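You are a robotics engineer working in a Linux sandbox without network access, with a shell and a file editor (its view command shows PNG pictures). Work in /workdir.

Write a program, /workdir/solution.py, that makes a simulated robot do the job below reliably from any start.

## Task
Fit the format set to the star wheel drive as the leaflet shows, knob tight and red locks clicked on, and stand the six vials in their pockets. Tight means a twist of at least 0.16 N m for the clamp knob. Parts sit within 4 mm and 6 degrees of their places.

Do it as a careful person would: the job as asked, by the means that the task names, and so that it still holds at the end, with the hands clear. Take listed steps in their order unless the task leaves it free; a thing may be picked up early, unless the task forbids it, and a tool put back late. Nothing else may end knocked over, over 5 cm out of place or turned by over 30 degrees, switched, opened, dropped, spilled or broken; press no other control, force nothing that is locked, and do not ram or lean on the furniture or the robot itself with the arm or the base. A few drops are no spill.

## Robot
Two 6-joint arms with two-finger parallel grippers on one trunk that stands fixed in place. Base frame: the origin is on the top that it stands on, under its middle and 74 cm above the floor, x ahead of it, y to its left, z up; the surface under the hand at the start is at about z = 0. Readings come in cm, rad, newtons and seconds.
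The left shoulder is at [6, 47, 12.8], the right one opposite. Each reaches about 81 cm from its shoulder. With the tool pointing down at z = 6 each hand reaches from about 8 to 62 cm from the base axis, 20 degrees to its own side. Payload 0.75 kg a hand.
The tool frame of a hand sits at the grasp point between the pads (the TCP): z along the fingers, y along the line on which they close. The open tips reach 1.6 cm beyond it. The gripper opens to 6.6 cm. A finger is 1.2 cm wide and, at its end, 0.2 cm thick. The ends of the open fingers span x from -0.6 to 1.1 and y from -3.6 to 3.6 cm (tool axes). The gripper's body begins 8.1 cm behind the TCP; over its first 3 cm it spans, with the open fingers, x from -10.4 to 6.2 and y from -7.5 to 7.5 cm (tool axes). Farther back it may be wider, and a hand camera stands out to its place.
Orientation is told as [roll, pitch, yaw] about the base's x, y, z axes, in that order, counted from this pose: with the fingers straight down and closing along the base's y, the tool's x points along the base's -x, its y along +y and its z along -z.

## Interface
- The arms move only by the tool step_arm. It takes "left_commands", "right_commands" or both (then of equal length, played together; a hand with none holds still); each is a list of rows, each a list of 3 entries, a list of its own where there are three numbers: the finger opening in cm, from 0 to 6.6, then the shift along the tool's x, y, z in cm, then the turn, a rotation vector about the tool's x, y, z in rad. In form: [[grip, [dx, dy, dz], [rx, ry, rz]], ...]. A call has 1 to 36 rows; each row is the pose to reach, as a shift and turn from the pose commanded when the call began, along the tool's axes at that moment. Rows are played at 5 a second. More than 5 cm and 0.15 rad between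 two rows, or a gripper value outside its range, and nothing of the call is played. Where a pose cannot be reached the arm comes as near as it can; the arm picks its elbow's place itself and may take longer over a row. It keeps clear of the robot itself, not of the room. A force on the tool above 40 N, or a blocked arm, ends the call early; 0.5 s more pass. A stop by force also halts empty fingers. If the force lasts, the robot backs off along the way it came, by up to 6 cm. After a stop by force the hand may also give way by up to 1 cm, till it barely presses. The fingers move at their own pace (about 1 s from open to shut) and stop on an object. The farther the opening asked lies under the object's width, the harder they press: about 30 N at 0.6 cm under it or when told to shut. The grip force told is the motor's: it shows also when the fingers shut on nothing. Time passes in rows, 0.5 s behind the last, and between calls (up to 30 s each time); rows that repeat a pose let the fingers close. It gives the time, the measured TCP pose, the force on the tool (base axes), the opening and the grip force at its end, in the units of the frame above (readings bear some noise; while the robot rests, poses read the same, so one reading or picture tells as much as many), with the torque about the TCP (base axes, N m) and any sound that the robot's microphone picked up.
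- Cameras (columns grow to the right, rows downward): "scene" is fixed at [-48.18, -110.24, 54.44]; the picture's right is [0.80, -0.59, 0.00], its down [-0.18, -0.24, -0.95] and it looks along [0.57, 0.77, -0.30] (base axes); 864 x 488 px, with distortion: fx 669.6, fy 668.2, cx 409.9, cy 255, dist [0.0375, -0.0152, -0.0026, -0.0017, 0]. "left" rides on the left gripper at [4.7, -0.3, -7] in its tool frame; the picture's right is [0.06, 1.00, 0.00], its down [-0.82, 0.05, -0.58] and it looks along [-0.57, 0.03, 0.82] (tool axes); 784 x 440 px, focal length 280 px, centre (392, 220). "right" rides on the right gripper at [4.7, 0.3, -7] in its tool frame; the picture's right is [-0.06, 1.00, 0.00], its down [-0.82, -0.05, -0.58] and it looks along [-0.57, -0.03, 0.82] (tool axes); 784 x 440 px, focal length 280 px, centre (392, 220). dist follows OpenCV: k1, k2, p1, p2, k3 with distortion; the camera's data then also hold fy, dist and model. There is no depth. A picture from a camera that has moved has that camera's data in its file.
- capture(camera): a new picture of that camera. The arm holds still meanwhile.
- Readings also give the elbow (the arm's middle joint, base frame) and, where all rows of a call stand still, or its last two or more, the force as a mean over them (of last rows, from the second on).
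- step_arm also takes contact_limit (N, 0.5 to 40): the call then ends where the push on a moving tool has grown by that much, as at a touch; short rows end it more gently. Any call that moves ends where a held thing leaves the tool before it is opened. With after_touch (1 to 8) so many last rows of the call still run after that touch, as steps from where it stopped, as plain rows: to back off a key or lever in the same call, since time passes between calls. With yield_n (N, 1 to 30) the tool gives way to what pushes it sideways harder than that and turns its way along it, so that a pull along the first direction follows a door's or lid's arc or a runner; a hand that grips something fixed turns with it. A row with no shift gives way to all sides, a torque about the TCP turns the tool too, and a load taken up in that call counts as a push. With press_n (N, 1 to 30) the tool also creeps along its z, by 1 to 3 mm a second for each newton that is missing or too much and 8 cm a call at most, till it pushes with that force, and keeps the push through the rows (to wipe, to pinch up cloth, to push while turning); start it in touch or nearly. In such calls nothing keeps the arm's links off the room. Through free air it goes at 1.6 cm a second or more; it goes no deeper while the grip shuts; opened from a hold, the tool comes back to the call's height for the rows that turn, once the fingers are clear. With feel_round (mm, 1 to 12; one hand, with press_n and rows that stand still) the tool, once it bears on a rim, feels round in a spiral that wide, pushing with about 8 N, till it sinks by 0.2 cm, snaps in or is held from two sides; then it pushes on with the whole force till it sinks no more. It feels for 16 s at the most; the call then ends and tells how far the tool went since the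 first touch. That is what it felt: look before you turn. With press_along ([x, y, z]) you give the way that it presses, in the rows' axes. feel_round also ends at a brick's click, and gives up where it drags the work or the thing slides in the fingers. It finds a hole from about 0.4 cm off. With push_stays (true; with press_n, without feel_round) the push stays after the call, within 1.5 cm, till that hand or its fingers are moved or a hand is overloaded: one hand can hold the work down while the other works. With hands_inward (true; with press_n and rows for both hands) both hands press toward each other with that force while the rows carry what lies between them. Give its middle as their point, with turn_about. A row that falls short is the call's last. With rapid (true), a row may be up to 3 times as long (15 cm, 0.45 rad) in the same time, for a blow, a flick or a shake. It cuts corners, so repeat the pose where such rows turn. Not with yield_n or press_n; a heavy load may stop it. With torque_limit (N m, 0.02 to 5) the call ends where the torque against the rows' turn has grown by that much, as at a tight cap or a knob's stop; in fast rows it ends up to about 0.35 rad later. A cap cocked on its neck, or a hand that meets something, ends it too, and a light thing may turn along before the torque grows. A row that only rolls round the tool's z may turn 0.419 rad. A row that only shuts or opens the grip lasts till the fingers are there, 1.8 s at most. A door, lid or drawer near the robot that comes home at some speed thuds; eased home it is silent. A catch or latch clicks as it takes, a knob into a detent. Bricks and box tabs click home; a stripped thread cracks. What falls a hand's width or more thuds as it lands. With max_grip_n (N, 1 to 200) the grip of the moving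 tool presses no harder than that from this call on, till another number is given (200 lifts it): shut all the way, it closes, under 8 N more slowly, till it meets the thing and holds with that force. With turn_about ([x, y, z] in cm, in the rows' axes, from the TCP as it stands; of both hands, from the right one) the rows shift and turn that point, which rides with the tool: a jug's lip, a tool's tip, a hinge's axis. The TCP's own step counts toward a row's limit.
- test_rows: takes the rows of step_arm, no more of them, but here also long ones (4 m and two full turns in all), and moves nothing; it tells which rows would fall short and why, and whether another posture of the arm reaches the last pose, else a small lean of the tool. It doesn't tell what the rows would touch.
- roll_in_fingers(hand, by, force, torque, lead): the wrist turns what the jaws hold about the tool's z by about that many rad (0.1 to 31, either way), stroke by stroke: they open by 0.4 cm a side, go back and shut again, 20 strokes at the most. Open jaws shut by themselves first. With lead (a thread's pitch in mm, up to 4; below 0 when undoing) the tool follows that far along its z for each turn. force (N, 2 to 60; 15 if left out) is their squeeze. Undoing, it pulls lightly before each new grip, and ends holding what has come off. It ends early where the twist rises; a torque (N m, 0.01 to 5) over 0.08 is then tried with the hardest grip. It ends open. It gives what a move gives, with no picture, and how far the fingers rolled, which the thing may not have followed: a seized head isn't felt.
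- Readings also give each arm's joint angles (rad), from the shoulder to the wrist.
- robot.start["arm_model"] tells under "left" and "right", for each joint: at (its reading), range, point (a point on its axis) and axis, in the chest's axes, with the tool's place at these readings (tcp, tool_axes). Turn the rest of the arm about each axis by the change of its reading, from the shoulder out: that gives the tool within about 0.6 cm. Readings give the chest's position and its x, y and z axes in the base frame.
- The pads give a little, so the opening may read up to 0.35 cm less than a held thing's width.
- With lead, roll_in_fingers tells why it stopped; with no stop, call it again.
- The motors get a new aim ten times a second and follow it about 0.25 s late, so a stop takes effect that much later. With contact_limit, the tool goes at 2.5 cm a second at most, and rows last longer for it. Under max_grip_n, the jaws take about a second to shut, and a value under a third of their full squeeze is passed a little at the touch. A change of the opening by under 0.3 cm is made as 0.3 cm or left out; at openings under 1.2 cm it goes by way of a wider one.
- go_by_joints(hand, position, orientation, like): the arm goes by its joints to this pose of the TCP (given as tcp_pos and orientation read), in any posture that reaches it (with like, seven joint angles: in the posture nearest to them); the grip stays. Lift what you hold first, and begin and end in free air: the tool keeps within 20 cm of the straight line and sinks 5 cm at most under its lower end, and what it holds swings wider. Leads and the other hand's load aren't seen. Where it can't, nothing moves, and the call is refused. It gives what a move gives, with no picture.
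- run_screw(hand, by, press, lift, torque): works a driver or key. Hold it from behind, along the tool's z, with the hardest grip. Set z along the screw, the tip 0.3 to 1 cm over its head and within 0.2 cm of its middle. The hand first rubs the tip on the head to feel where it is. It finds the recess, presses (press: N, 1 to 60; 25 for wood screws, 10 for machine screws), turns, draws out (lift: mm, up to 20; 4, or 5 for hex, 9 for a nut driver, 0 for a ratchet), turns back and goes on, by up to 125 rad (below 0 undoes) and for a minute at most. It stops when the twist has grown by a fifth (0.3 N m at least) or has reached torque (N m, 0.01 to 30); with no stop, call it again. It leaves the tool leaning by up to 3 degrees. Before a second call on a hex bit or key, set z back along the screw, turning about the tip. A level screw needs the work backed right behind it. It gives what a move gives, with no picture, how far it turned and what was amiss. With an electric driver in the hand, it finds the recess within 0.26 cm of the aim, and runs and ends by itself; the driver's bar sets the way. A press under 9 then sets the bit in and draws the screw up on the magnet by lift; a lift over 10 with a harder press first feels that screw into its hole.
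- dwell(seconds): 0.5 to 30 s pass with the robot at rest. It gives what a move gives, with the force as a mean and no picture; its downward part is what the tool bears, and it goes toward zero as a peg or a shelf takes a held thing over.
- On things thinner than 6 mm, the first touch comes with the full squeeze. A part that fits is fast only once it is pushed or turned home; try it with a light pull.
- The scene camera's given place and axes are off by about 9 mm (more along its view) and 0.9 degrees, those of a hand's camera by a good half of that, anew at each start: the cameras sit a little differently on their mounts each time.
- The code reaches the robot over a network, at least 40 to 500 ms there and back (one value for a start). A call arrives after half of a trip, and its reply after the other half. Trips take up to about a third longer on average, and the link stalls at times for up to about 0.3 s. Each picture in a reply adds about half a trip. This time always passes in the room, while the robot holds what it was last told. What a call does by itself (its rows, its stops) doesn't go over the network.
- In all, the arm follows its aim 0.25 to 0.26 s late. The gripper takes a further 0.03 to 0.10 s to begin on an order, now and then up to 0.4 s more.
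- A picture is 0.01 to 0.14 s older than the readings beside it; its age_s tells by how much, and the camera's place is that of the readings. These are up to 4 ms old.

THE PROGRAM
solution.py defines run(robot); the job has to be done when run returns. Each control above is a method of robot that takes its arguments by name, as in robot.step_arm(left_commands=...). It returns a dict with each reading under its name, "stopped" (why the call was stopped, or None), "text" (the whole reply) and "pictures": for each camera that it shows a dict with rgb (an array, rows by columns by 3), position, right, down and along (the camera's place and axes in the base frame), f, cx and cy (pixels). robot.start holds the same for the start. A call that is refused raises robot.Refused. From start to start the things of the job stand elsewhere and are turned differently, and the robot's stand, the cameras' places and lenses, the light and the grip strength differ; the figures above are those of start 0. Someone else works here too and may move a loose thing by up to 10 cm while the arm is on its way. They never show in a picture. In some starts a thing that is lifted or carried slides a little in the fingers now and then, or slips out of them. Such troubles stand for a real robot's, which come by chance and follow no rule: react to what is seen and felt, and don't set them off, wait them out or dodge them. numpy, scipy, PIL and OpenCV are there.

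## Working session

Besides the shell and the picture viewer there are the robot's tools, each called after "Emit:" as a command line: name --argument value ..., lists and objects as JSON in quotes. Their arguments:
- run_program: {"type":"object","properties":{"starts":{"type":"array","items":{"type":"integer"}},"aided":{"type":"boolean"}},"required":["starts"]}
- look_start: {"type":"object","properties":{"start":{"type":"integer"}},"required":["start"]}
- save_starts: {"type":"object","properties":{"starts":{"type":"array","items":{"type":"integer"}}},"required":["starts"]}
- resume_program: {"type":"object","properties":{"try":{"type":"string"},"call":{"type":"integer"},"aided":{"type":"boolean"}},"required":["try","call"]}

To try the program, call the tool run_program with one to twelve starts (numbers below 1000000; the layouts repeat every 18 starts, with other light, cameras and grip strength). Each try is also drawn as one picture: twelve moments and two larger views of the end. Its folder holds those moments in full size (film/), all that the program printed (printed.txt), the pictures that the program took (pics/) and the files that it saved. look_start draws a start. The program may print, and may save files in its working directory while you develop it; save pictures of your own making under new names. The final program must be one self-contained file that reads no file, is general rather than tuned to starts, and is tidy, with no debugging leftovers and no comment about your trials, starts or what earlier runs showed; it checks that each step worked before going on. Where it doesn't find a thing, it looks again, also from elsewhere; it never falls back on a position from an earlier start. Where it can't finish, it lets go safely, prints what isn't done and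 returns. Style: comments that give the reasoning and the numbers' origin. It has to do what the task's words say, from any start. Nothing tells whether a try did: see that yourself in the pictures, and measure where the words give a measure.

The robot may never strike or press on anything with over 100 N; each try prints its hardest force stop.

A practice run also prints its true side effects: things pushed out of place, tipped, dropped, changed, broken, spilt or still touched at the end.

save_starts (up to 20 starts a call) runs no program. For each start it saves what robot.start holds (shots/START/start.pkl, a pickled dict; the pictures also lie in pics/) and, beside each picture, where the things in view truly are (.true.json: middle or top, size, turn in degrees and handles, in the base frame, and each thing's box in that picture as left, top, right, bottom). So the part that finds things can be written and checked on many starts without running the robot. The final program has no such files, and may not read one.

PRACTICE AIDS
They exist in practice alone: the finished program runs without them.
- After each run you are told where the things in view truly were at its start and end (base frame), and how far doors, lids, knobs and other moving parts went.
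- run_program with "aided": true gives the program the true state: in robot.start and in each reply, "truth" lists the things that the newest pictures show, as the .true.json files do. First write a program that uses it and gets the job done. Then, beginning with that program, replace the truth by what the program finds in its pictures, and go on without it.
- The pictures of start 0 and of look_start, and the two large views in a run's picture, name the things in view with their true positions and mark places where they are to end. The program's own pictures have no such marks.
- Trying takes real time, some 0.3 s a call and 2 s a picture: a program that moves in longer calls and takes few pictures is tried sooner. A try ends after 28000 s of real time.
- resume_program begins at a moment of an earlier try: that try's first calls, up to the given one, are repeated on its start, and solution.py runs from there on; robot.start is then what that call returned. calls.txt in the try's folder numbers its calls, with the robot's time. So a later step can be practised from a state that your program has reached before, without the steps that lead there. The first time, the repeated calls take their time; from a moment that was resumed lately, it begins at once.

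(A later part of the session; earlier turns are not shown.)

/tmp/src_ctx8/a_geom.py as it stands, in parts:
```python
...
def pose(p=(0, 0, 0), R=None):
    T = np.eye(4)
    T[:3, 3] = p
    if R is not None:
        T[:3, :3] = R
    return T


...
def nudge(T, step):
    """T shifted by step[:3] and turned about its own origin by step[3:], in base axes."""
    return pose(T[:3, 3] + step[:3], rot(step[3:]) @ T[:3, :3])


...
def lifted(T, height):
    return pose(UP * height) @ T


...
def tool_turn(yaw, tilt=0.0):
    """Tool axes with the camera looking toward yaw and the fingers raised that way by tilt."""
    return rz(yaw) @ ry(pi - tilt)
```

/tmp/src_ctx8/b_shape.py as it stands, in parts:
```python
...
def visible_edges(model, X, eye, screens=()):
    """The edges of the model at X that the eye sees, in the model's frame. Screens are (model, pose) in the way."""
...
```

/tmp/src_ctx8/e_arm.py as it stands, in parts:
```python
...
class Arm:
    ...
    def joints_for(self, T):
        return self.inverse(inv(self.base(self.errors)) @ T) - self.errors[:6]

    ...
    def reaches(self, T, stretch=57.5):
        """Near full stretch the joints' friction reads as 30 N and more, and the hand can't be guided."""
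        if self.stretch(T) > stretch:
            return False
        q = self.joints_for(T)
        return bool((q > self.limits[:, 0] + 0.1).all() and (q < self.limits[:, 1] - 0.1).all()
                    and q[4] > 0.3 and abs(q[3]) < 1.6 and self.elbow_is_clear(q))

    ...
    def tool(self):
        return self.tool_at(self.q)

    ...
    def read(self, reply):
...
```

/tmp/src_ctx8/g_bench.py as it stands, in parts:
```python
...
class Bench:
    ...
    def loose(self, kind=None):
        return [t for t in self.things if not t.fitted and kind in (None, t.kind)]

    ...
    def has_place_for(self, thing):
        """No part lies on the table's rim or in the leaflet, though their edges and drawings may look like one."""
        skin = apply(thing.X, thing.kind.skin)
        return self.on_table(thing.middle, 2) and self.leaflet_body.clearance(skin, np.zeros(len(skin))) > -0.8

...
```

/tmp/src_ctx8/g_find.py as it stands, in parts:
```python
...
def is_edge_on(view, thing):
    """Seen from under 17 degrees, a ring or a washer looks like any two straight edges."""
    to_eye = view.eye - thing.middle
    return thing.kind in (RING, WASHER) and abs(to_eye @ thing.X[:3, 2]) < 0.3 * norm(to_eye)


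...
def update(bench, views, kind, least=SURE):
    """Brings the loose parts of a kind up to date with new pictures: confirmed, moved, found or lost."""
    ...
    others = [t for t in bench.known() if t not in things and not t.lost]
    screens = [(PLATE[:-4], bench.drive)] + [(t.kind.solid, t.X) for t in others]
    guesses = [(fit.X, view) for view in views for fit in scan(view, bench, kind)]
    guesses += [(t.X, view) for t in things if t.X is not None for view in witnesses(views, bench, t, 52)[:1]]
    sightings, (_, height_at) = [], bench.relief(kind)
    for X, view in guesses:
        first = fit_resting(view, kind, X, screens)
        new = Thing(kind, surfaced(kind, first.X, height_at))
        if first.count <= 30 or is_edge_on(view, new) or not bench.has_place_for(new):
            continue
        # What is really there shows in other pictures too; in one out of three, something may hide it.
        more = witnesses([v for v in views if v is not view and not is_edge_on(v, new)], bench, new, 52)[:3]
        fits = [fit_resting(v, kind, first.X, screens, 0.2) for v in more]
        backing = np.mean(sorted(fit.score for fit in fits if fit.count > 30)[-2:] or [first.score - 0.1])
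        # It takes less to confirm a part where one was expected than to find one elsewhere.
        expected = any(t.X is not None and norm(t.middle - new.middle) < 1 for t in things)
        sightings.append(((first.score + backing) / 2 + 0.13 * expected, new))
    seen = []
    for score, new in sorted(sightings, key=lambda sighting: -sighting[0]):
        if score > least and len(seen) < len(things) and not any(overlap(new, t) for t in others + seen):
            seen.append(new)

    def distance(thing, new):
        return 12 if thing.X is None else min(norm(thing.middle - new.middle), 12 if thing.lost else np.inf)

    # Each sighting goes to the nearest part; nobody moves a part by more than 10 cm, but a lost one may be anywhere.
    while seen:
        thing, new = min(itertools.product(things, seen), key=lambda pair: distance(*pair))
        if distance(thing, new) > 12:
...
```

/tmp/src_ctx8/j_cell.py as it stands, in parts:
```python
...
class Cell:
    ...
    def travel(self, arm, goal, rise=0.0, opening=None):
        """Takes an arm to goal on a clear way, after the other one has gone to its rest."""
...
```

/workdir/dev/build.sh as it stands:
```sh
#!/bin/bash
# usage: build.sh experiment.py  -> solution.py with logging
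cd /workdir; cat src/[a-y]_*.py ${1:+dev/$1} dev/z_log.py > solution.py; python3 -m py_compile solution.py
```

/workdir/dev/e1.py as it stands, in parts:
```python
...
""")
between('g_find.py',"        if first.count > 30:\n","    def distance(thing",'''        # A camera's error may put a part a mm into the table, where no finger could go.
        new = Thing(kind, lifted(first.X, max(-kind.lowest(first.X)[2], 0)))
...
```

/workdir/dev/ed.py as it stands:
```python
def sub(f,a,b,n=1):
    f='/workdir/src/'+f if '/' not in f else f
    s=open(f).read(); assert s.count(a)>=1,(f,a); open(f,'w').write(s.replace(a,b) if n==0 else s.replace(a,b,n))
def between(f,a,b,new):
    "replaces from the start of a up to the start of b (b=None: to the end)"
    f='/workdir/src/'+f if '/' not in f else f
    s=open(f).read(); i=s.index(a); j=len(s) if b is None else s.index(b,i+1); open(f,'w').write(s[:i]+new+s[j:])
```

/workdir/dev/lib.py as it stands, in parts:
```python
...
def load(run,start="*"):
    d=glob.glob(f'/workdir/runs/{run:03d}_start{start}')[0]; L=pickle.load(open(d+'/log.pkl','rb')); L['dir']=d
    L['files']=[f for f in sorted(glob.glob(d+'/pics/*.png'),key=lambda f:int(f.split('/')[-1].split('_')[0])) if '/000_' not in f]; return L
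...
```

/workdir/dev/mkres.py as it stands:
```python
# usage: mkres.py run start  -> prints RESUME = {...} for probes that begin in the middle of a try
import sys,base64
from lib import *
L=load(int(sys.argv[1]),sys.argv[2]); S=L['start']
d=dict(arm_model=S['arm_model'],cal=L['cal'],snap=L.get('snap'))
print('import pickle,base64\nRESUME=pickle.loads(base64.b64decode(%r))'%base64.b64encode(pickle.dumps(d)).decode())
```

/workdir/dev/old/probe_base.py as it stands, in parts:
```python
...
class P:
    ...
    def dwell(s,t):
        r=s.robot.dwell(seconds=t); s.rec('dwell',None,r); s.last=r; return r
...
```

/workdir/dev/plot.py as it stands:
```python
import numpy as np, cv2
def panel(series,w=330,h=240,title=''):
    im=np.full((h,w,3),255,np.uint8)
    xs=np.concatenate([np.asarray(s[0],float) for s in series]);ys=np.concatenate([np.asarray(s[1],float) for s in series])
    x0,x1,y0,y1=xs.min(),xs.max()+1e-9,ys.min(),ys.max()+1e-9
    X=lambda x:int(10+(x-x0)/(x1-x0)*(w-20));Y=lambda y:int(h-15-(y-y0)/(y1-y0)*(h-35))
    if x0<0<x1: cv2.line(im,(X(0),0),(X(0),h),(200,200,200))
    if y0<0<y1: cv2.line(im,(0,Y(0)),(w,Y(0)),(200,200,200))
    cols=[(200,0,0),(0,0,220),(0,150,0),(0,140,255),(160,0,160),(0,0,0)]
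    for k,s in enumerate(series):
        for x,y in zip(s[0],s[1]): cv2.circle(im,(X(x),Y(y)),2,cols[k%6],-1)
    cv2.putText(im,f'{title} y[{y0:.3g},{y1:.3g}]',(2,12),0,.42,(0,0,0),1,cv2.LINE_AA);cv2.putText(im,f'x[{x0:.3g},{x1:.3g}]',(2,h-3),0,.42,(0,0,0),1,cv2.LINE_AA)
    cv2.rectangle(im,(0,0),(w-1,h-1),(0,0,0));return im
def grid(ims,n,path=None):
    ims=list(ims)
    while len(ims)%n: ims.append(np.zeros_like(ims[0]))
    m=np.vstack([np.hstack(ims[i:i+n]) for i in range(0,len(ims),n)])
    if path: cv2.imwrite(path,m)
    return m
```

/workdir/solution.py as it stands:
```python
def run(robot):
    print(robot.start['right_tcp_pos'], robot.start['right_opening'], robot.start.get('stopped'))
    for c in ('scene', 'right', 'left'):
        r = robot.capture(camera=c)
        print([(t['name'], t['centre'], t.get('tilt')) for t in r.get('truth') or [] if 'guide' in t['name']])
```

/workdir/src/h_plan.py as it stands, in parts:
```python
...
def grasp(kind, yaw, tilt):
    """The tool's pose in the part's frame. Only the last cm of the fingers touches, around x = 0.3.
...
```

```bash
cd /workdir/dev; python3 - <<'EOF'
from ed import *
sub('g_find.py', '''        if first.count <= 30 or is_edge_on(view, new) or not bench.has_place_for(new):
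            continue
''', '''        expected = any(t.X is not None and norm(t.middle - new.middle) < 1 for t in things)
        # The few edges that would show of a mostly hidden part may as well belong to what hides it.
        hidden = len(visible_edges(kind.model, new.X, view.eye, screens)) < 0.45 * len(visible_edges(kind.model, new.X, view.eye))
        if first.count <= 30 or hidden and not expected or is_edge_on(view, new) or not bench.has_place_for(new):
            continue
''')
sub('g_find.py', '''        # It takes less to confirm a part where one was expected than to find one elsewhere.
        expected = any(t.X is not None and norm(t.middle - new.middle) < 1 for t in things)
''', '''        # It takes less to confirm a part where one was expected than to find one elsewhere.
''')
EOF
grep -n "lock" ../runs/028_start122/out.txt | cut -c1-220; tail -5 ../runs/028_start122/out.txt | cut -c1-300; for r in 022_start14 028_start104 028_start140 025_start68 024_start50; do echo "## $r"; grep -E "lock" ../runs/$r/out.txt | grep -v "==" | cut -c1-170; done
```

```text
4: take c66 p30 lock l tilt 10 cost 6 at [45.4 11.0 0.0] to [26.0 24.0 0.0] seen [-0.9 0.1 0.0 0.0 0.1 0.0] down [0.9 -0.1 -1.4] open 1.98
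72:== lock call 348 t696
74: take c348 p77 lock l tilt 0 cost 5 at [26.0 24.0 0.0] to [38.2 8.3 4.2] seen [0.6 -1.0 0.4 0.0 -0.1 0.0] down [-1.5 -0.4 0.7] open 2.03
81:== lock call 370 t731
83: take c370 p82 lock l tilt 0 cost 5 at [15.4 -5.9 0.0] to [26.6 8.4 4.2] seen [1.5 1.5 0.3 0.3 -0.2 -0.0] down [0.6 -1.0 0.8] open 1.98
90:== lock call 391 t758
92: take c391 p87 lock r tilt 0 cost 5 at [1.9 -25.5 0.0] to [26.5 -6.4 4.2] seen [1.4 -2.3 0.6 0.0 -0.1 0.0] down [1.0 -1.0 0.2] open 2.03
99:== lock call 415 t795
100: take c415 p91 lock r tilt 40 cost 15 at [1.3 -7.0 0.0] to [38.1 -6.5 4.2] seen [-1.6 -1.3 0.0 0.1 0.0 0.0] down [37.5 -33.4 82.7] open 6.59
101:lock: the robot's own body is in the way
102: take c418 p92 lock r tilt 40 cost 17 at [1.2 -7.1 0.0] to [38.1 -6.5 4.2] seen [0.7 -0.1 0.0 0.1 -0.1 -0.0] down [-27.7 -43.0 84.0] open 6.59
103:lock: the robot's own body is in the way
104:lock: no hand can get at it
105: search lock 1 pics [('[1.2 -7.2 1.1]', 'lean 0', 'was', '[1.3 -7.2 0.0]')]
106:lock: no hand can get at it
107: search lock 1 pics [('[1.2 -7.2 1.1]', 'lean 0', 'was', '[1.2 -7.2 0.0]')]
108:lock: no hand can get at it
109: search lock 1 pics [('[1.2 -7.2 1.1]', 'lean 0', 'was', '[1.2 -7.2 0.0]')]
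110:lock: no hand can get at it
111: search lock 1 pics [('[1.2 -7.2 1.1]', 'lean 0', 'was', '[1.2 -7.2 0.0]')]
112:lock: no hand can get at it
113: search lock 1 pics [('[1.2 -7.2 1.1]', 'lean 0', 'was', '[1.2 -7.2 0.0]')]
114:lock: no hand can get at it
115: search lock 1 pics [('[1.2 -7.2 1.1]', 'lean 0', 'was', '[1.2 -7.2 0.0]')]
116: take c435 p99 lock r tilt 60 cost 31 at [1.2 -7.2 0.0] to [26.0 -21.0 0.0] seen [1.9 1.3 -0.0 -0.2 -0.2 0.0] down [-49.9 -48.9 83.1] open 6.59
117:lock: the robot's own body is in the way
118:lock: no hand can get at it
119:giving up: the lock could not be fitted
120:not done: lock, vial, vial, vial, vial, vial, vial
lock: the robot's own body is in the way
lock: no hand can get at it
giving up: the lock could not be fitted
not done: lock, vial, vial, vial, vial, vial, vial
end t875 cpu289 heard [(363, 'snap'), (384, 'snap'), (408, 'snap')]
## 022_start14
 take c64 p30 lock l tilt -10 cost 6 at [45.8 11.1 0.0] to [29.0 21.0 0.0] seen [-3.5 -0.4 0.0 0.1 0.1 0.0] down [0.5 -0.1 0.0] open 2.01
 take c363 p80 lock l tilt 0 cost 5 at [29.0 21.0 0.0] to [38.3 8.4 4.2] seen [0.3 1.1 0.4 -0.0 -0.0 -0.0] down [1.1 0.6 0.9] open 2.01
 take c386 p85 lock l tilt 0 cost 5 at [15.5 -5.8 0.0] to [26.8 8.5 4.2] seen [1.5 1.1 0.3 0.1 -0.1 0.0] down [-0.1 1.0 -2.7] open 2.09
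 take c407 p90 lock r tilt 0 cost 5 at [1.9 -25.8 0.0] to [26.6 -6.3 4.2] seen [1.5 2.7 -0.0 0.0 -0.0 -0.0] down [-1.6 -0.9 0.0] open 1.98
 take c432 p95 lock r tilt -40 cost 15 at [1.4 -6.9 0.0] to [38.2 -6.4 4.2] seen [-1.3 -1.5 0.0 0.0 0.1 0.0] down [-1.1 -2.4 -0.7] open 2.05
## 028_start104
 take c64 p30 lock l tilt 10 cost 6 at [45.5 11.1 0.0] to [26.0 24.0 0.0] seen [-1.2 -0.7 0.5 -0.0 -0.1 -0.0] down [0.5 0.5 1.0] open 2.02
 take c345 p77 lock l tilt 0 cost 5 at [26.0 24.0 0.0] to [38.2 8.3 4.2] seen [0.8 0.4 0.5 0.1 -0.0 0.0] down [-0.3 0.4 -0.4] open 2.02
 take c366 p82 lock l tilt 0 cost 5 at [15.3 -5.9 0.0] to [26.6 8.4 4.2] seen [1.6 0.6 0.1 0.1 -0.3 -0.0] down [0.4 -0.7 -0.6] open 2.02
 take c387 p87 lock r tilt 0 cost 5 at [1.9 -25.5 0.0] to [26.5 -6.4 4.2] seen [0.6 -1.8 0.2 -0.0 0.0 0.0] down [-0.0 0.2 -0.8] open 2.07
 take c410 p92 lock r tilt 40 cost 15 at [1.3 -7.1 0.0] to [38.1 -6.5 4.2] seen [-0.9 -1.2 0.0 0.0 0.1 -0.0] down [-0.3 -1.1 -1.3] open 2.04
## 028_start140
 take c66 p30 lock l tilt 10 cost 6 at [45.6 11.2 0.0] to [17.0 4.5 0.0] seen [-2.0 -1.0 0.0 -0.1 0.1 -0.0] down [-3.4 2.2 23.4] open 3.3
 search lock 1 pics [('[44.1 2.5 1.1]', 'lean 0', 'was', '[45.4 11.1 0.0]')]
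 take c74 p33 lock l tilt 20 cost 7 at [44.1 2.5 0.0] to [29.0 21.0 0.0] seen [1.9 1.1 0.0 0.1 -0.1 0.0] down [0.7 0.3 -0.3] open 2.08
 take c352 p80 lock l tilt 0 cost 5 at [29.0 21.0 0.0] to [38.3 8.5 4.2] seen [-0.4 -1.8 0.3 -0.0 -0.0 -0.0] down [-0.6 0.8 -0.3] open 2.02
 take c374 p85 lock l tilt 0 cost 5 at [15.4 -5.7 0.0] to [26.7 8.6 4.2] seen [1.7 1.3 0.0 0.0 -0.1 0.0] down [1.0 -0.4 -0.4] open 2.06
 take c395 p90 lock r tilt 0 cost 5 at [1.9 -25.3 0.0] to [26.6 -6.2 4.2] seen [1.0 -1.3 0.4 0.1 -0.0 -0.0] down [0.6 0.1 -0.8] open 2.04
 take c417 p95 lock r tilt 40 cost 15 at [1.4 -6.8 0.0] to [38.1 -6.3 4.2] seen [-0.8 -1.3 0.0 0.0 0.0 0.0] down [0.1 0.6 -0.1] open 2.08
## 025_start68
 take c66 p30 lock l tilt -10 cost 6 at [45.3 11.2 0.0] to [26.0 25.5 0.0] seen [-0.3 -0.8 0.8 0.1 0.1 0.0] down [1.3 -0.2 -1.6] open 1.94
 take c344 p77 lock l tilt 0 cost 5 at [26.0 25.5 0.0] to [38.1 8.4 4.2] seen [1.5 -0.9 0.8 0.0 -0.1 -0.0] down [0.5 -0.7 0.2] open 2.07
 take c366 p82 lock l tilt 0 cost 5 at [15.3 -5.9 0.0] to [26.5 8.5 4.2] seen [1.4 1.5 0.8 0.1 -0.2 -0.0] down [0.7 -0.3 -1.4] open 2.01
 take c388 p87 lock r tilt 0 cost 5 at [1.6 -25.8 0.0] to [26.4 -6.3 4.2] seen [3.3 2.1 0.0 0.1 0.0 0.0] down [-0.0 -0.9 0.5] open 1.94
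 take c409 p91 lock r tilt -40 cost 16 at [1.2 -7.0 0.0] to [38.0 -6.4 4.2] seen [-1.6 -1.0 0.0 0.1 0.0 0.0] down [36.5 -36.4 84.6] open 6.6
lock: the robot's own body is in the way
 take c412 p93 lock r tilt -40 cost 15 at [1.1 -7.1 0.0] to [38.0 -6.4 4.2] seen [0.3 1.4 0.0 0.1 -0.1 -0.0] down [0.4 0.1 -0.3] open 2.07
## 024_start50
 take c65 p30 lock l tilt -10 cost 6 at [45.2 10.7 0.0] to [17.0 4.5 0.0] seen [0.6 4.2 0.0 0.3 -0.0 -0.0] down [1.3 -0.1 -1.6] open 1.99
 take c350 p79 lock l tilt 0 cost 5 at [17.0 4.5 0.0] to [38.1 8.5 4.2] seen [1.5 0.2 0.0 -0.1 -0.0 -0.0] down [1.0 0.4 -0.1] open 2.03
 take c372 p84 lock l tilt 0 cost 5 at [15.3 -5.8 0.0] to [26.5 8.6 4.2] seen [0.2 2.0 0.4 0.2 -0.1 0.0] down [1.3 -1.9 5.0] open 2.06
 take c393 p89 lock r tilt 0 cost 5 at [1.7 -25.3 0.0] to [26.4 -6.2 4.2] seen [1.4 -2.4 0.0 0.0 0.0 -0.0] down [-0.4 -0.6 -0.5] open 2.06
 take c415 p93 lock r tilt -40 cost 16 at [1.2 -6.9 0.0] to [37.9 -6.3 4.2] seen [-1.6 -1.2 0.0 0.1 0.0 -0.0] down [38.0 -36.2 84.9] open 6.58
lock: the robot's own body is in the way
 take c418 p95 lock r tilt -40 cost 15 at [1.1 -7.1 0.0] to [37.9 -6.3 4.2] seen [-0.3 0.4 0.0 0.1 -0.0 -0.0] down [-0.2 -1.3 -0.6] open 2.1
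```

View /workdir/runs/028_start122/film.png

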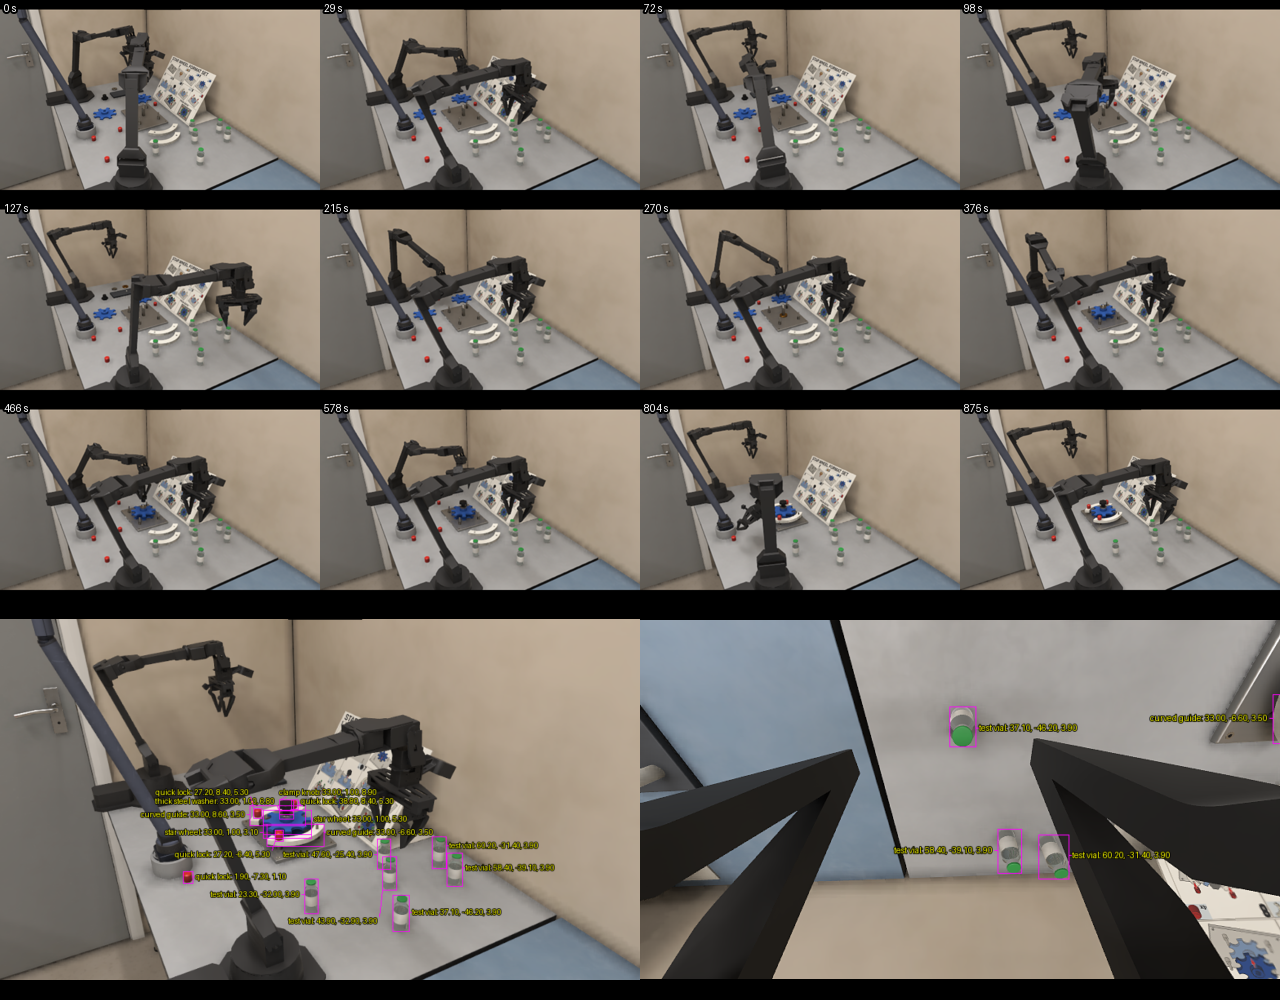

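```bash
cd /workdir/dev; python3 - <<'EOF'
from lib import *
L=load(28,122)
for i,c in enumerate(L['calls']):
    if c[0]=='test_rows' and i>400: print(i+1,{k:v for k,v in c[2].items() if k!='pictures'})
EOF
grep -l guardD *.py old/*.py | head; ls old; cat x_probe.py | cut -c1-200 | head -50
```

```text
418 {'stopped': None, 'text': "right hand would fall short: row 3, 4 (row 3: the arm would meet the robot's body; short by 2.1 cm and 0.0 rad; another posture of the arm reaches the last pose)", 'right hand would fall short': "row 3, 4 (row 3: the arm would meet the robot's body; short by 2.1 cm and 0.0 rad; another posture of the arm reaches the last pose)", 'truth': [{'name': 'thick steel washer', 'centre': [33.0, 1.0, 6.8], 'size': [3.8, 3.8, 0.8], 'yaw': -41.0, 'tilt': 0, 'foot_top_z': [6.4, 7.2]}, {'name': 'star wheel', 'centre': [33.0, 1.0, 5.3], 'size': [13.2, 13.2, 2.2], 'yaw': -90.0, 'tilt': 0, 'foot_top_z': [4.2, 6.4]}, {'name': 'star wheel', 'centre': [33.0, 1.0, 3.1], 'size': [13.2, 13.2, 2.2], 'yaw': -90.0, 'tilt': 0, 'foot_top_z': [2.0, 4.2]}, {'name': 'curved guide', 'centre': [33.0, 8.6, 3.5], 'size': [6.1, 17.7, 1.4], 'yaw': 90.0, 'tilt': 0, 'foot_top_z': [2.8, 4.2]}, {'name': 'curved guide', 'centre': [33.0, -6.6, 3.5], 'size': [6.1, 17.7, 1.4], 'yaw': -90.0, 'tilt': 0, 'foot_top_z': [2.8, 4.2]}, {'name': 'test vial', 'centre': [37.1, -46.2, 3.9], 'size': [3.0, 3.0, 7.8], 'yaw': 68.0, 'tilt': 0, 'foot_top_z': [0.0, 7.8]}, {'name': 'test vial', 'centre': [58.4, -39.1, 3.9], 'size': [3.0, 3.0, 7.8], 'yaw': 23.0, 'tilt': 0, 'foot_top_z': [0.0, 7.8]}, {'name': 'test vial', 'centre': [47.6, -25.4, 3.9], 'size': [3.0, 3.0, 7.8], 'yaw': -154.0, 'tilt': 0, 'foot_top_z': [0.0, 7.8]}, {'name': 'test vial', 'centre': [23.3, -32.0, 3.9], 'size': [3.0, 3.0, 7.8], 'yaw':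 134.0, 'tilt': 0, 'foot_top_z': [0.0, 7.8]}, {'name': 'test vial', 'centre': [43.9, -32.9, 3.9], 'size': [3.0, 3.0, 7.8], 'yaw': 24.0, 'tilt': 0, 'foot_top_z': [0.0, 7.8]}, {'name': 'test vial', 'centre': [60.2, -31.4, 3.9], 'size': [3.0, 3.0, 7.8], 'yaw': 28.0, 'tilt': 0, 'foot_top_z': [0.0, 7.8]}, {'name': 'clamp knob', 'centre': [33.0, 1.0, 8.9], 'size': [4.2, 4.2, 3.2], 'yaw': 1.0, 'tilt': 0, 'foot_top_z': [7.3, 10.5]}, {'name': 'quick lock', 'centre': [38.8, 8.4, 5.3], 'size': [2.2, 2.2, 2.2], 'yaw': -12.0, 'tilt': 0, 'foot_top_z': [4.2, 6.4]}, {'name': 'quick lock', 'centre': [1.9, -7.3, 1.1], 'size': [2.2, 2.2, 2.2], 'yaw': -64.0, 'tilt': 0, 'foot_top_z': [0.0, 2.2]}, {'name': 'quick lock', 'centre': [27.2, -6.4, 5.3], 'size': [2.2, 2.2, 2.2], 'yaw': 168.0, 'tilt': 0, 'foot_top_z': [4.2, 6.4]}, {'name': 'quick lock', 'centre': [27.2, 8.4, 5.3], 'size': [2.2, 2.2, 2.2], 'yaw': -64.0, 'tilt': 0, 'foot_top_z': [4.2, 6.4]}]}
422 {'stopped': None, 'text': "right hand would fall short: row 1, 3, 4 (row 1: the arm would meet the robot's body; short by 0.5 cm and 0.0 rad; another posture of the arm reaches the last pose)", 'right hand would fall short': "row 1, 3, 4 (row 1: the arm would meet the robot's body; short by 0.5 cm and 0.0 rad; another posture of the arm reaches the last pose)", 'truth': [{'name': 'thick steel washer', 'centre': [33.0, 1.0, 6.8], 'size': [3.8, 3.8, 0.8], 'yaw': -41.0, 'tilt': 0, 'foot_top_z': [6.4, 7.2]}, {'name': 'star wheel', 'centre': [33.0, 1.0, 5.3], 'size': [13.2, 13.2, 2.2], 'yaw': -90.0, 'tilt': 0, 'foot_top_z': [4.2, 6.4]}, {'name': 'star wheel', 'centre': [33.0, 1.0, 3.1], 'size': [13.2, 13.2, 2.2], 'yaw': -90.0, 'tilt': 0, 'foot_top_z': [2.0, 4.2]}, {'name': 'curved guide', 'centre': [33.0, 8.6, 3.5], 'size': [6.1, 17.7, 1.4], 'yaw':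 90.0, 'tilt': 0, 'foot_top_z': [2.8, 4.2]}, {'name': 'curved guide', 'centre': [33.0, -6.6, 3.5], 'size': [6.1, 17.7, 1.4], 'yaw': -90.0, 'tilt': 0, 'foot_top_z': [2.8, 4.2]}, {'name': 'test vial', 'centre': [37.1, -46.2, 3.9], 'size': [3.0, 3.0, 7.8], 'yaw': 68.0, 'tilt': 0, 'foot_top_z': [0.0, 7.8]}, {'name': 'test vial', 'centre': [58.4, -39.1, 3.9], 'size': [3.0, 3.0, 7.8], 'yaw': 23.0, 'tilt': 0, 'foot_top_z': [0.0, 7.8]}, {'name': 'test vial', 'centre': [47.6, -25.4, 3.9], 'size': [3.0, 3.0, 7.8], 'yaw': -154.0, 'tilt': 0, 'foot_top_z': [0.0, 7.8]}, {'name': 'test vial', 'centre': [23.3, -32.0, 3.9], 'size': [3.0, 3.0, 7.8], 'yaw': 134.0, 'tilt': 0, 'foot_top_z': [0.0, 7.8]}, {'name': 'test vial', 'centre': [43.9, -32.9, 3.9], 'size': [3.0, 3.0, 7.8], 'yaw': 24.0, 'tilt': 0, 'foot_top_z': [0.0, 7.8]}, {'name': 'test vial', 'centre': [60.2, -31.4, 3.9], 'size': [3.0, 3.0, 7.8], 'yaw': 28.0, 'tilt': 0, 'foot_top_z': [0.0, 7.8]}, {'name': 'clamp knob', 'centre': [33.0, 1.0, 8.9], 'size': [4.2, 4.2, 3.2], 'yaw': 1.0, 'tilt': 0, 'foot_top_z': [7.3, 10.5]}, {'name': 'quick lock', 'centre': [38.8, 8.4, 5.3], 'size': [2.2, 2.2, 2.2], 'yaw': -12.0, 'tilt': 0, 'foot_top_z': [4.2, 6.4]}, {'name': 'quick lock', 'centre': [1.9, -7.3, 1.1], 'size': [2.2, 2.2, 2.2], 'yaw': -64.0, 'tilt': 0, 'foot_top_z': [0.0, 2.2]}, {'name': 'quick lock', 'centre': [27.2, -6.4, 5.3], 'size': [2.2, 2.2, 2.2], 'yaw': 168.0, 'tilt': 0, 'foot_top_z': [4.2, 6.4]}, {'name': 'quick lock', 'centre': [27.2, 8.4, 5.3], 'size': [2.2, 2.2, 2.2], 'yaw': -64.0, 'tilt': 0, 'foot_top_z': [4.2, 6.4]}]}
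438 {'stopped': None, 'text': "right hand would fall short: row 1, 2, 3 (row 1: the arm would meet the robot's body; short by 2.0 cm and 0.0 rad; another posture of the arm reaches the last pose)", 'right hand would fall short': "row 1, 2, 3 (row 1: the arm would meet the robot's body; short by 2.0 cm and 0.0 rad; another posture of the arm reaches the last pose)", 'truth': [{'name': 'thick steel washer', 'centre': [33.0, 1.0, 6.8], 'size': [3.8, 3.8, 0.8], 'yaw': -41.0, 'tilt': 0, 'foot_top_z': [6.4, 7.2]}, {'name': 'star wheel', 'centre': [33.0, 1.0, 5.3], 'size': [13.2, 13.2, 2.2], 'yaw': -90.0, 'tilt': 0, 'foot_top_z': [4.2, 6.4]}, {'name': 'star wheel', 'centre': [33.0, 1.0, 3.1], 'size': [13.2, 13.2, 2.2], 'yaw': -90.0, 'tilt': 0, 'foot_top_z': [2.0, 4.2]}, {'name': 'curved guide', 'centre': [33.0, 8.6, 3.5], 'size': [6.1, 17.7, 1.4], 'yaw': 90.0, 'tilt': 0, 'foot_top_z': [2.8, 4.2]}, {'name': 'curved guide', 'centre': [33.0, -6.6, 3.5], 'size': [6.1, 17.7, 1.4], 'yaw': -90.0, 'tilt': 0, 'foot_top_z': [2.8, 4.2]}, {'name': 'test vial', 'centre': [37.1, -46.2, 3.9], 'size': [3.0, 3.0, 7.8], 'yaw': 68.0, 'tilt': 0, 'foot_top_z': [0.0, 7.8]}, {'name': 'test vial', 'centre': [58.4, -39.1, 3.9], 'size': [3.0, 3.0, 7.8], 'yaw': 23.0, 'tilt': 0, 'foot_top_z': [0.0, 7.8]}, {'name': 'test vial', 'centre': [47.6, -25.4, 3.9], 'size': [3.0, 3.0, 7.8], 'yaw': -154.0, 'tilt': 0, 'foot_top_z': [0.0, 7.8]}, {'name': 'test vial', 'centre': [23.3, -32.0, 3.9], 'size': [3.0, 3.0, 7.8], 'yaw': 134.0, 'tilt': 0, 'foot_top_z': [0.0, 7.8]}, {'name': 'test vial', 'centre': [43.9, -32.9, 3.9], 'size': [3.0, 3.0, 7.8], 'yaw': 24.0, 'tilt': 0, 'foot_top_z': [0.0, 7.8]}, {'name': 'test vial', 'centre': [60.2, -31.4, 3.9], 'size': [3.0, 3.0, 7.8], 'yaw': 28.0, 'tilt': 0, 'foot_top_z': [0.0, 7.8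]}, {'name': 'clamp knob', 'centre': [33.0, 1.0, 8.9], 'size': [4.2, 4.2, 3.2], 'yaw': 1.0, 'tilt': 0, 'foot_top_z': [7.3, 10.5]}, {'name': 'quick lock', 'centre': [38.8, 8.4, 5.3], 'size': [2.2, 2.2, 2.2], 'yaw': -12.0, 'tilt': 0, 'foot_top_z': [4.2, 6.4]}, {'name': 'quick lock', 'centre': [1.9, -7.3, 1.1], 'size': [2.2, 2.2, 2.2], 'yaw': -64.0, 'tilt': 0, 'foot_top_z': [0.0, 2.2]}, {'name': 'quick lock', 'centre': [27.2, -6.4, 5.3], 'size': [2.2, 2.2, 2.2], 'yaw': 168.0, 'tilt': 0, 'foot_top_z': [4.2, 6.4]}, {'name': 'quick lock', 'centre': [27.2, 8.4, 5.3], 'size': [2.2, 2.2, 2.2], 'yaw': -64.0, 'tilt': 0, 'foot_top_z': [4.2, 6.4]}]}
g1.py
g2.py
g3.py
an1.py
an10.py
an2.py
an3.py
an4.py
an5.py
an6.py
an7.py
an8.py
an9.py
ba1.py
ba2.py
ba3.py
ba_finger.py
edge0.py
geo.py
probe_base.py
t1.py
t_plate.py
x_base.py
x_cal.py
x_geo.py
x_knob.py
x_rest.py
x_t.py

ERR = [[-0.00445, 0.010282, -0.013007, -0.048105, -0.059302, -0.004408, -0.159985, 0.535725, 0.642088, -0.00662, 0.002073, -0.005696, -0.004679, -0.027158, 0.179835, -0.002485, -0.00111], [0.00138, -7
BIAS = [[-0.10816, 0.103594, -0.030779, -0.000819, -0.00126, -0.001123], [-0.129219, -0.050101, -0.02523, 0.000949, -0.002445, -1.4e-05]]
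HOLD = [[-0.48578, 0.85797, -0.16705, 0.4178], [0.87079, 0.4916, -0.0074, 0.02687], [0.07578, -0.14906, -0.98592, 1.83757], [0.0, 0.0, 0.0, 1.0]]
MODEL = {'left': {'at': [0.87458, 0.12392, 0.0, 1.34635, 0.00035, 1.68232, 0.87284], 'range': [[-3.05433, 3.05433], [-1.81514, 1.22173], [0.0, 0.0], [0.03491, 3.10669], [-3.05433, 3.05433], [-1.8326, 
def run(robot):
    if robot.start['time_s'] > 100: return pull_probe(robot)
    arms = [Arm(robot, 'left'), Arm(robot, 'right')]
    rng = np.random.default_rng(0); out = []
    for k in range(500):
        arm = arms[k % 2]
        # toward the mast
        bearing = rng.uniform(-0.3, 1.9) * arm.side; z = rng.choice([1.5, 4, 7, 10, 14, 20]); R = tool_turn(rng.uniform(-pi, pi), rng.uniform(-0.6, 0.6))
        Ts = [pose([*polar(r, bearing)[0], z], R) for r in np.arange(26, 4, -0.7)]
        Ts = [T for T in Ts if arm.reaches(T)]
        if len(Ts) < 25: continue
        back = inv(arm.reading)
        rows = [[6.6 if k % 4 < 2 else 3.3, (back @ T)[:3, 3].tolist(), rotvec((back @ T)[:3, :3]).tolist()] for T in Ts]
        try: r = robot.test_rows(**{arm.name + '_commands': rows})
        except robot.Refused as e: print('refused', e); continue
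        out.append((arm.name, Ts, rows[0][0], r['text']))
        if len(out) < 4: print({a: b for a, b in r.items()})
    pickle.dump(out, open('guard.pkl', 'wb'))

def pull_probe(robot):
    robot.start.setdefault('arm_model', MODEL)
    if 'chest position' not in robot.start:
        robot.start.update(robot.dwell(seconds=0.5))
    arm = Arm(robot, 'left'); arm.errors = np.array(ERR[0]); arm.biases = [np.array(BIAS[0])]; arm.hold = np.array(HOLD); arm.grip = 0; arm.width = 2.2
    arm.read(robot.start); arm.lag = np.array([0, 0.012, 0.012, 0, -0.01, 0])
    over = arm.held
    def truth():
        r = robot.capture(camera='left'); return [(t['centre'], t['tilt']) for t in r['truth'] if 'lock' in t['name'] and abs(t['centre'][0] - 32.2) < 1 and t['centre'][2] > 3]
    for rep in range(8):
        line = []
        for force in range(0, -25, -2):
            arm.heard = ''; r = arm.glide(arm.bearing_down(over, force), rest=1)
            line.append('%d:%.2f%s' % (force, arm.held[2, 3], arm.heard))
            if arm.held[2, 3] > over[2, 3] + 0.7: break
        print('pull', ' '.join(line), arm.opening, truth())
        if arm.held[2, 3] < over[2, 3] + 0.5: break
        line = []
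        if rep % 2:
            arm.relax(); arm.move(lifted(over, 0.9) @ inv(arm.hold), 1.0); arm.heard = ''
            arm.sink(lifted(over, -0.5) @ inv(arm.hold), 0.4); line.append('sink %.2f%s' % (arm.held[2, 3], arm.heard))
        for force in range(0, 15, 2):
            arm.heard = ''; r = arm.glide(arm.bearing_down(over, force), rest=1)
            line.append('%d:%.2f%s' % (force, arm.held[2, 3], arm.heard))
        print('push', ' '.join(line), arm.opening, truth())
```

```bash
cd /workdir/dev; python3 mkres.py 28 122 > /tmp/res122.py; cat > /tmp/probe.py <<'EOF'

def run(robot):
    import re
    robot.start.setdefault('arm_model', RESUME['arm_model'])
    r = robot.dwell(seconds=0.5); robot.start.update(r); robot.start.setdefault('chest position', [0, 0, 12.8])
    job = Job(robot); S = RESUME['snap'][10]; job.calibration.place = S['place']; b = job.bench; b.board, b.leaflet = S['board'], S['leaflet']
    for t, (n, X, lost, fitted) in zip(b.things, S['things']): t.X, t.lost, t.fitted = X, lost, fitted
    for a, (e, g, lag, grip, bi) in zip(job.arms, S['arms']): a.errors, a.grey, a.lag, a.grip, a.biases = e, g, lag, grip, list(bi); a.read(r)
    job.out = job.arms[S['out'] == 'right']
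    lock = b.loose(LOCK)[0]; arm = job.arms[1]; print(lock.X[:3, 3], arm.tool[:3, 3])
    job.travel(arm, pose([14, -24, 18], tool_turn(1.8)), opening=OPEN)
    out = []
    for tilt in np.radians(np.arange(-60, 61, 10)):
        for yaw in LOCK.grips:
            T = lock.X @ grasp(LOCK, yaw, tilt)
            if not arm.reaches(T): continue
            away = nudge(T, [6, -12, 10, 0, 0, 0])
            if not arm.reaches(away): continue
            q = arm.joints_for(away); lead = list(np.linspace(arm.q, q, 8)[1:])
            hs = [10, 7, 4, 2.6, 1.5, 0]
            res = []
            for opening in (6.6, 3.3):
                arm.grip = opening
                rows = arm.rows(lead + [arm.joints_for(lifted(T, h)) for h in hs])
                try: text = robot.test_rows(right_commands=rows)['text']
                except robot.Refused as e: text = 'refused ' + str(e)
                res.append(text)
            out.append((yaw, tilt, T, arm.joints_for(T), res))
    pickle.dump((out, lock.X), open('map.pkl', 'wb')); print(len(out))
EOF
cat /tmp/res122.py /tmp/probe.py > x_pr.py; ./build.sh x_pr.py; python3 - <<'EOF'
from lib import *
L=load(28,122); print([(k,s['call']) for k,s in enumerate(L['snap'])])
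EOF
```

```text
[(0, 66), (1, 110), (2, 135), (3, 157), (4, 179), (5, 285), (6, 326), (7, 348), (8, 370), (9, 391), (10, 415)]
```

Emit:
resume_program --try "028_start122" --call 415

```text
start 122: the program ran to its end; ended at 833 s after 510 calls; force stops 0; side effects: none; picture: runs/030_start122/film.png
truly, at the start (base frame, cm): bronze thrust ring middle [40.5, 47.8, 0.4], turned 21.0 degrees; thick steel washer middle [32.0, 47.5, 0.4], turned -53.0 degrees; star wheel middle [14.7, 15.6, 1.1], turned -102.0 degrees; star wheel middle [42.2, 23.5, 1.1], turned -110.0 degrees; curved guide middle [36.3, -17.6, 0.7], turned -91.0 degrees; curved guide middle [33.0, -25.2, 0.7], turned -90.0 degrees; test vial middle [37.1, -46.2, 3.9], turned 68.0 degrees; test vial middle [58.4, -39.1, 3.9], turned 23.0 degrees; test vial middle [47.6, -25.4, 3.9], turned -154.0 degrees; test vial middle [23.3, -32.0, 3.9], turned 134.0 degrees; test vial middle [43.9, -32.9, 3.9], turned 24.0 degrees; test vial middle [60.2, -31.4, 3.9], turned 28.0 degrees; clamp knob middle [21.0, 35.3, 1.6], turned 162.0 degrees; quick lock middle [45.9, 11.1, 1.1], turned -146.0 degrees; quick lock middle [1.9, -7.3, 1.1], turned -64.0 degrees; quick lock middle [2.7, -25.7, 1.1], turned -143.0 degrees
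truly, at the end (base frame, cm): bronze thrust ring middle [33.0, 0.9, 1.6], turned 8.0 degrees; thick steel washer middle [33.0, 1.0, 6.8], turned -41.0 degrees; star wheel middle [33.0, 1.0, 5.3], turned -90.0 degrees; star wheel middle [33.0, 1.0, 3.1], turned -90.0 degrees; curved guide middle [33.0, 8.6, 3.5], turned 90.0 degrees; curved guide middle [33.0, -6.6, 3.5], turned -90.0 degrees; test vial middle [37.1, -46.2, 3.9], turned 68.0 degrees; test vial middle [58.4, -39.1, 3.9], turned 23.0 degrees; test vial middle [47.6, -25.4, 3.9], turned -154.0 degrees; test vial middle [23.3, -32.0, 3.9], turned 134.0 degrees; test vial middle [43.9, -32.9, 3.9], turned 24.0 degrees; test vial middle [60.2, -31.4, 3.9], turned 28.0 degrees; clamp knob middle [33.0, 1.0, 8.9], turned 1.0 degrees; quick lock middle [38.8, 8.4, 5.3], turned -12.0 degrees; quick lock middle [1.9, -7.3, 1.1], turned -64.0 degrees; quick lock middle [27.2, -6.4, 5.3], turned 168.0 degrees
real 98 s; cpu 2 calls 510 pics 0
```

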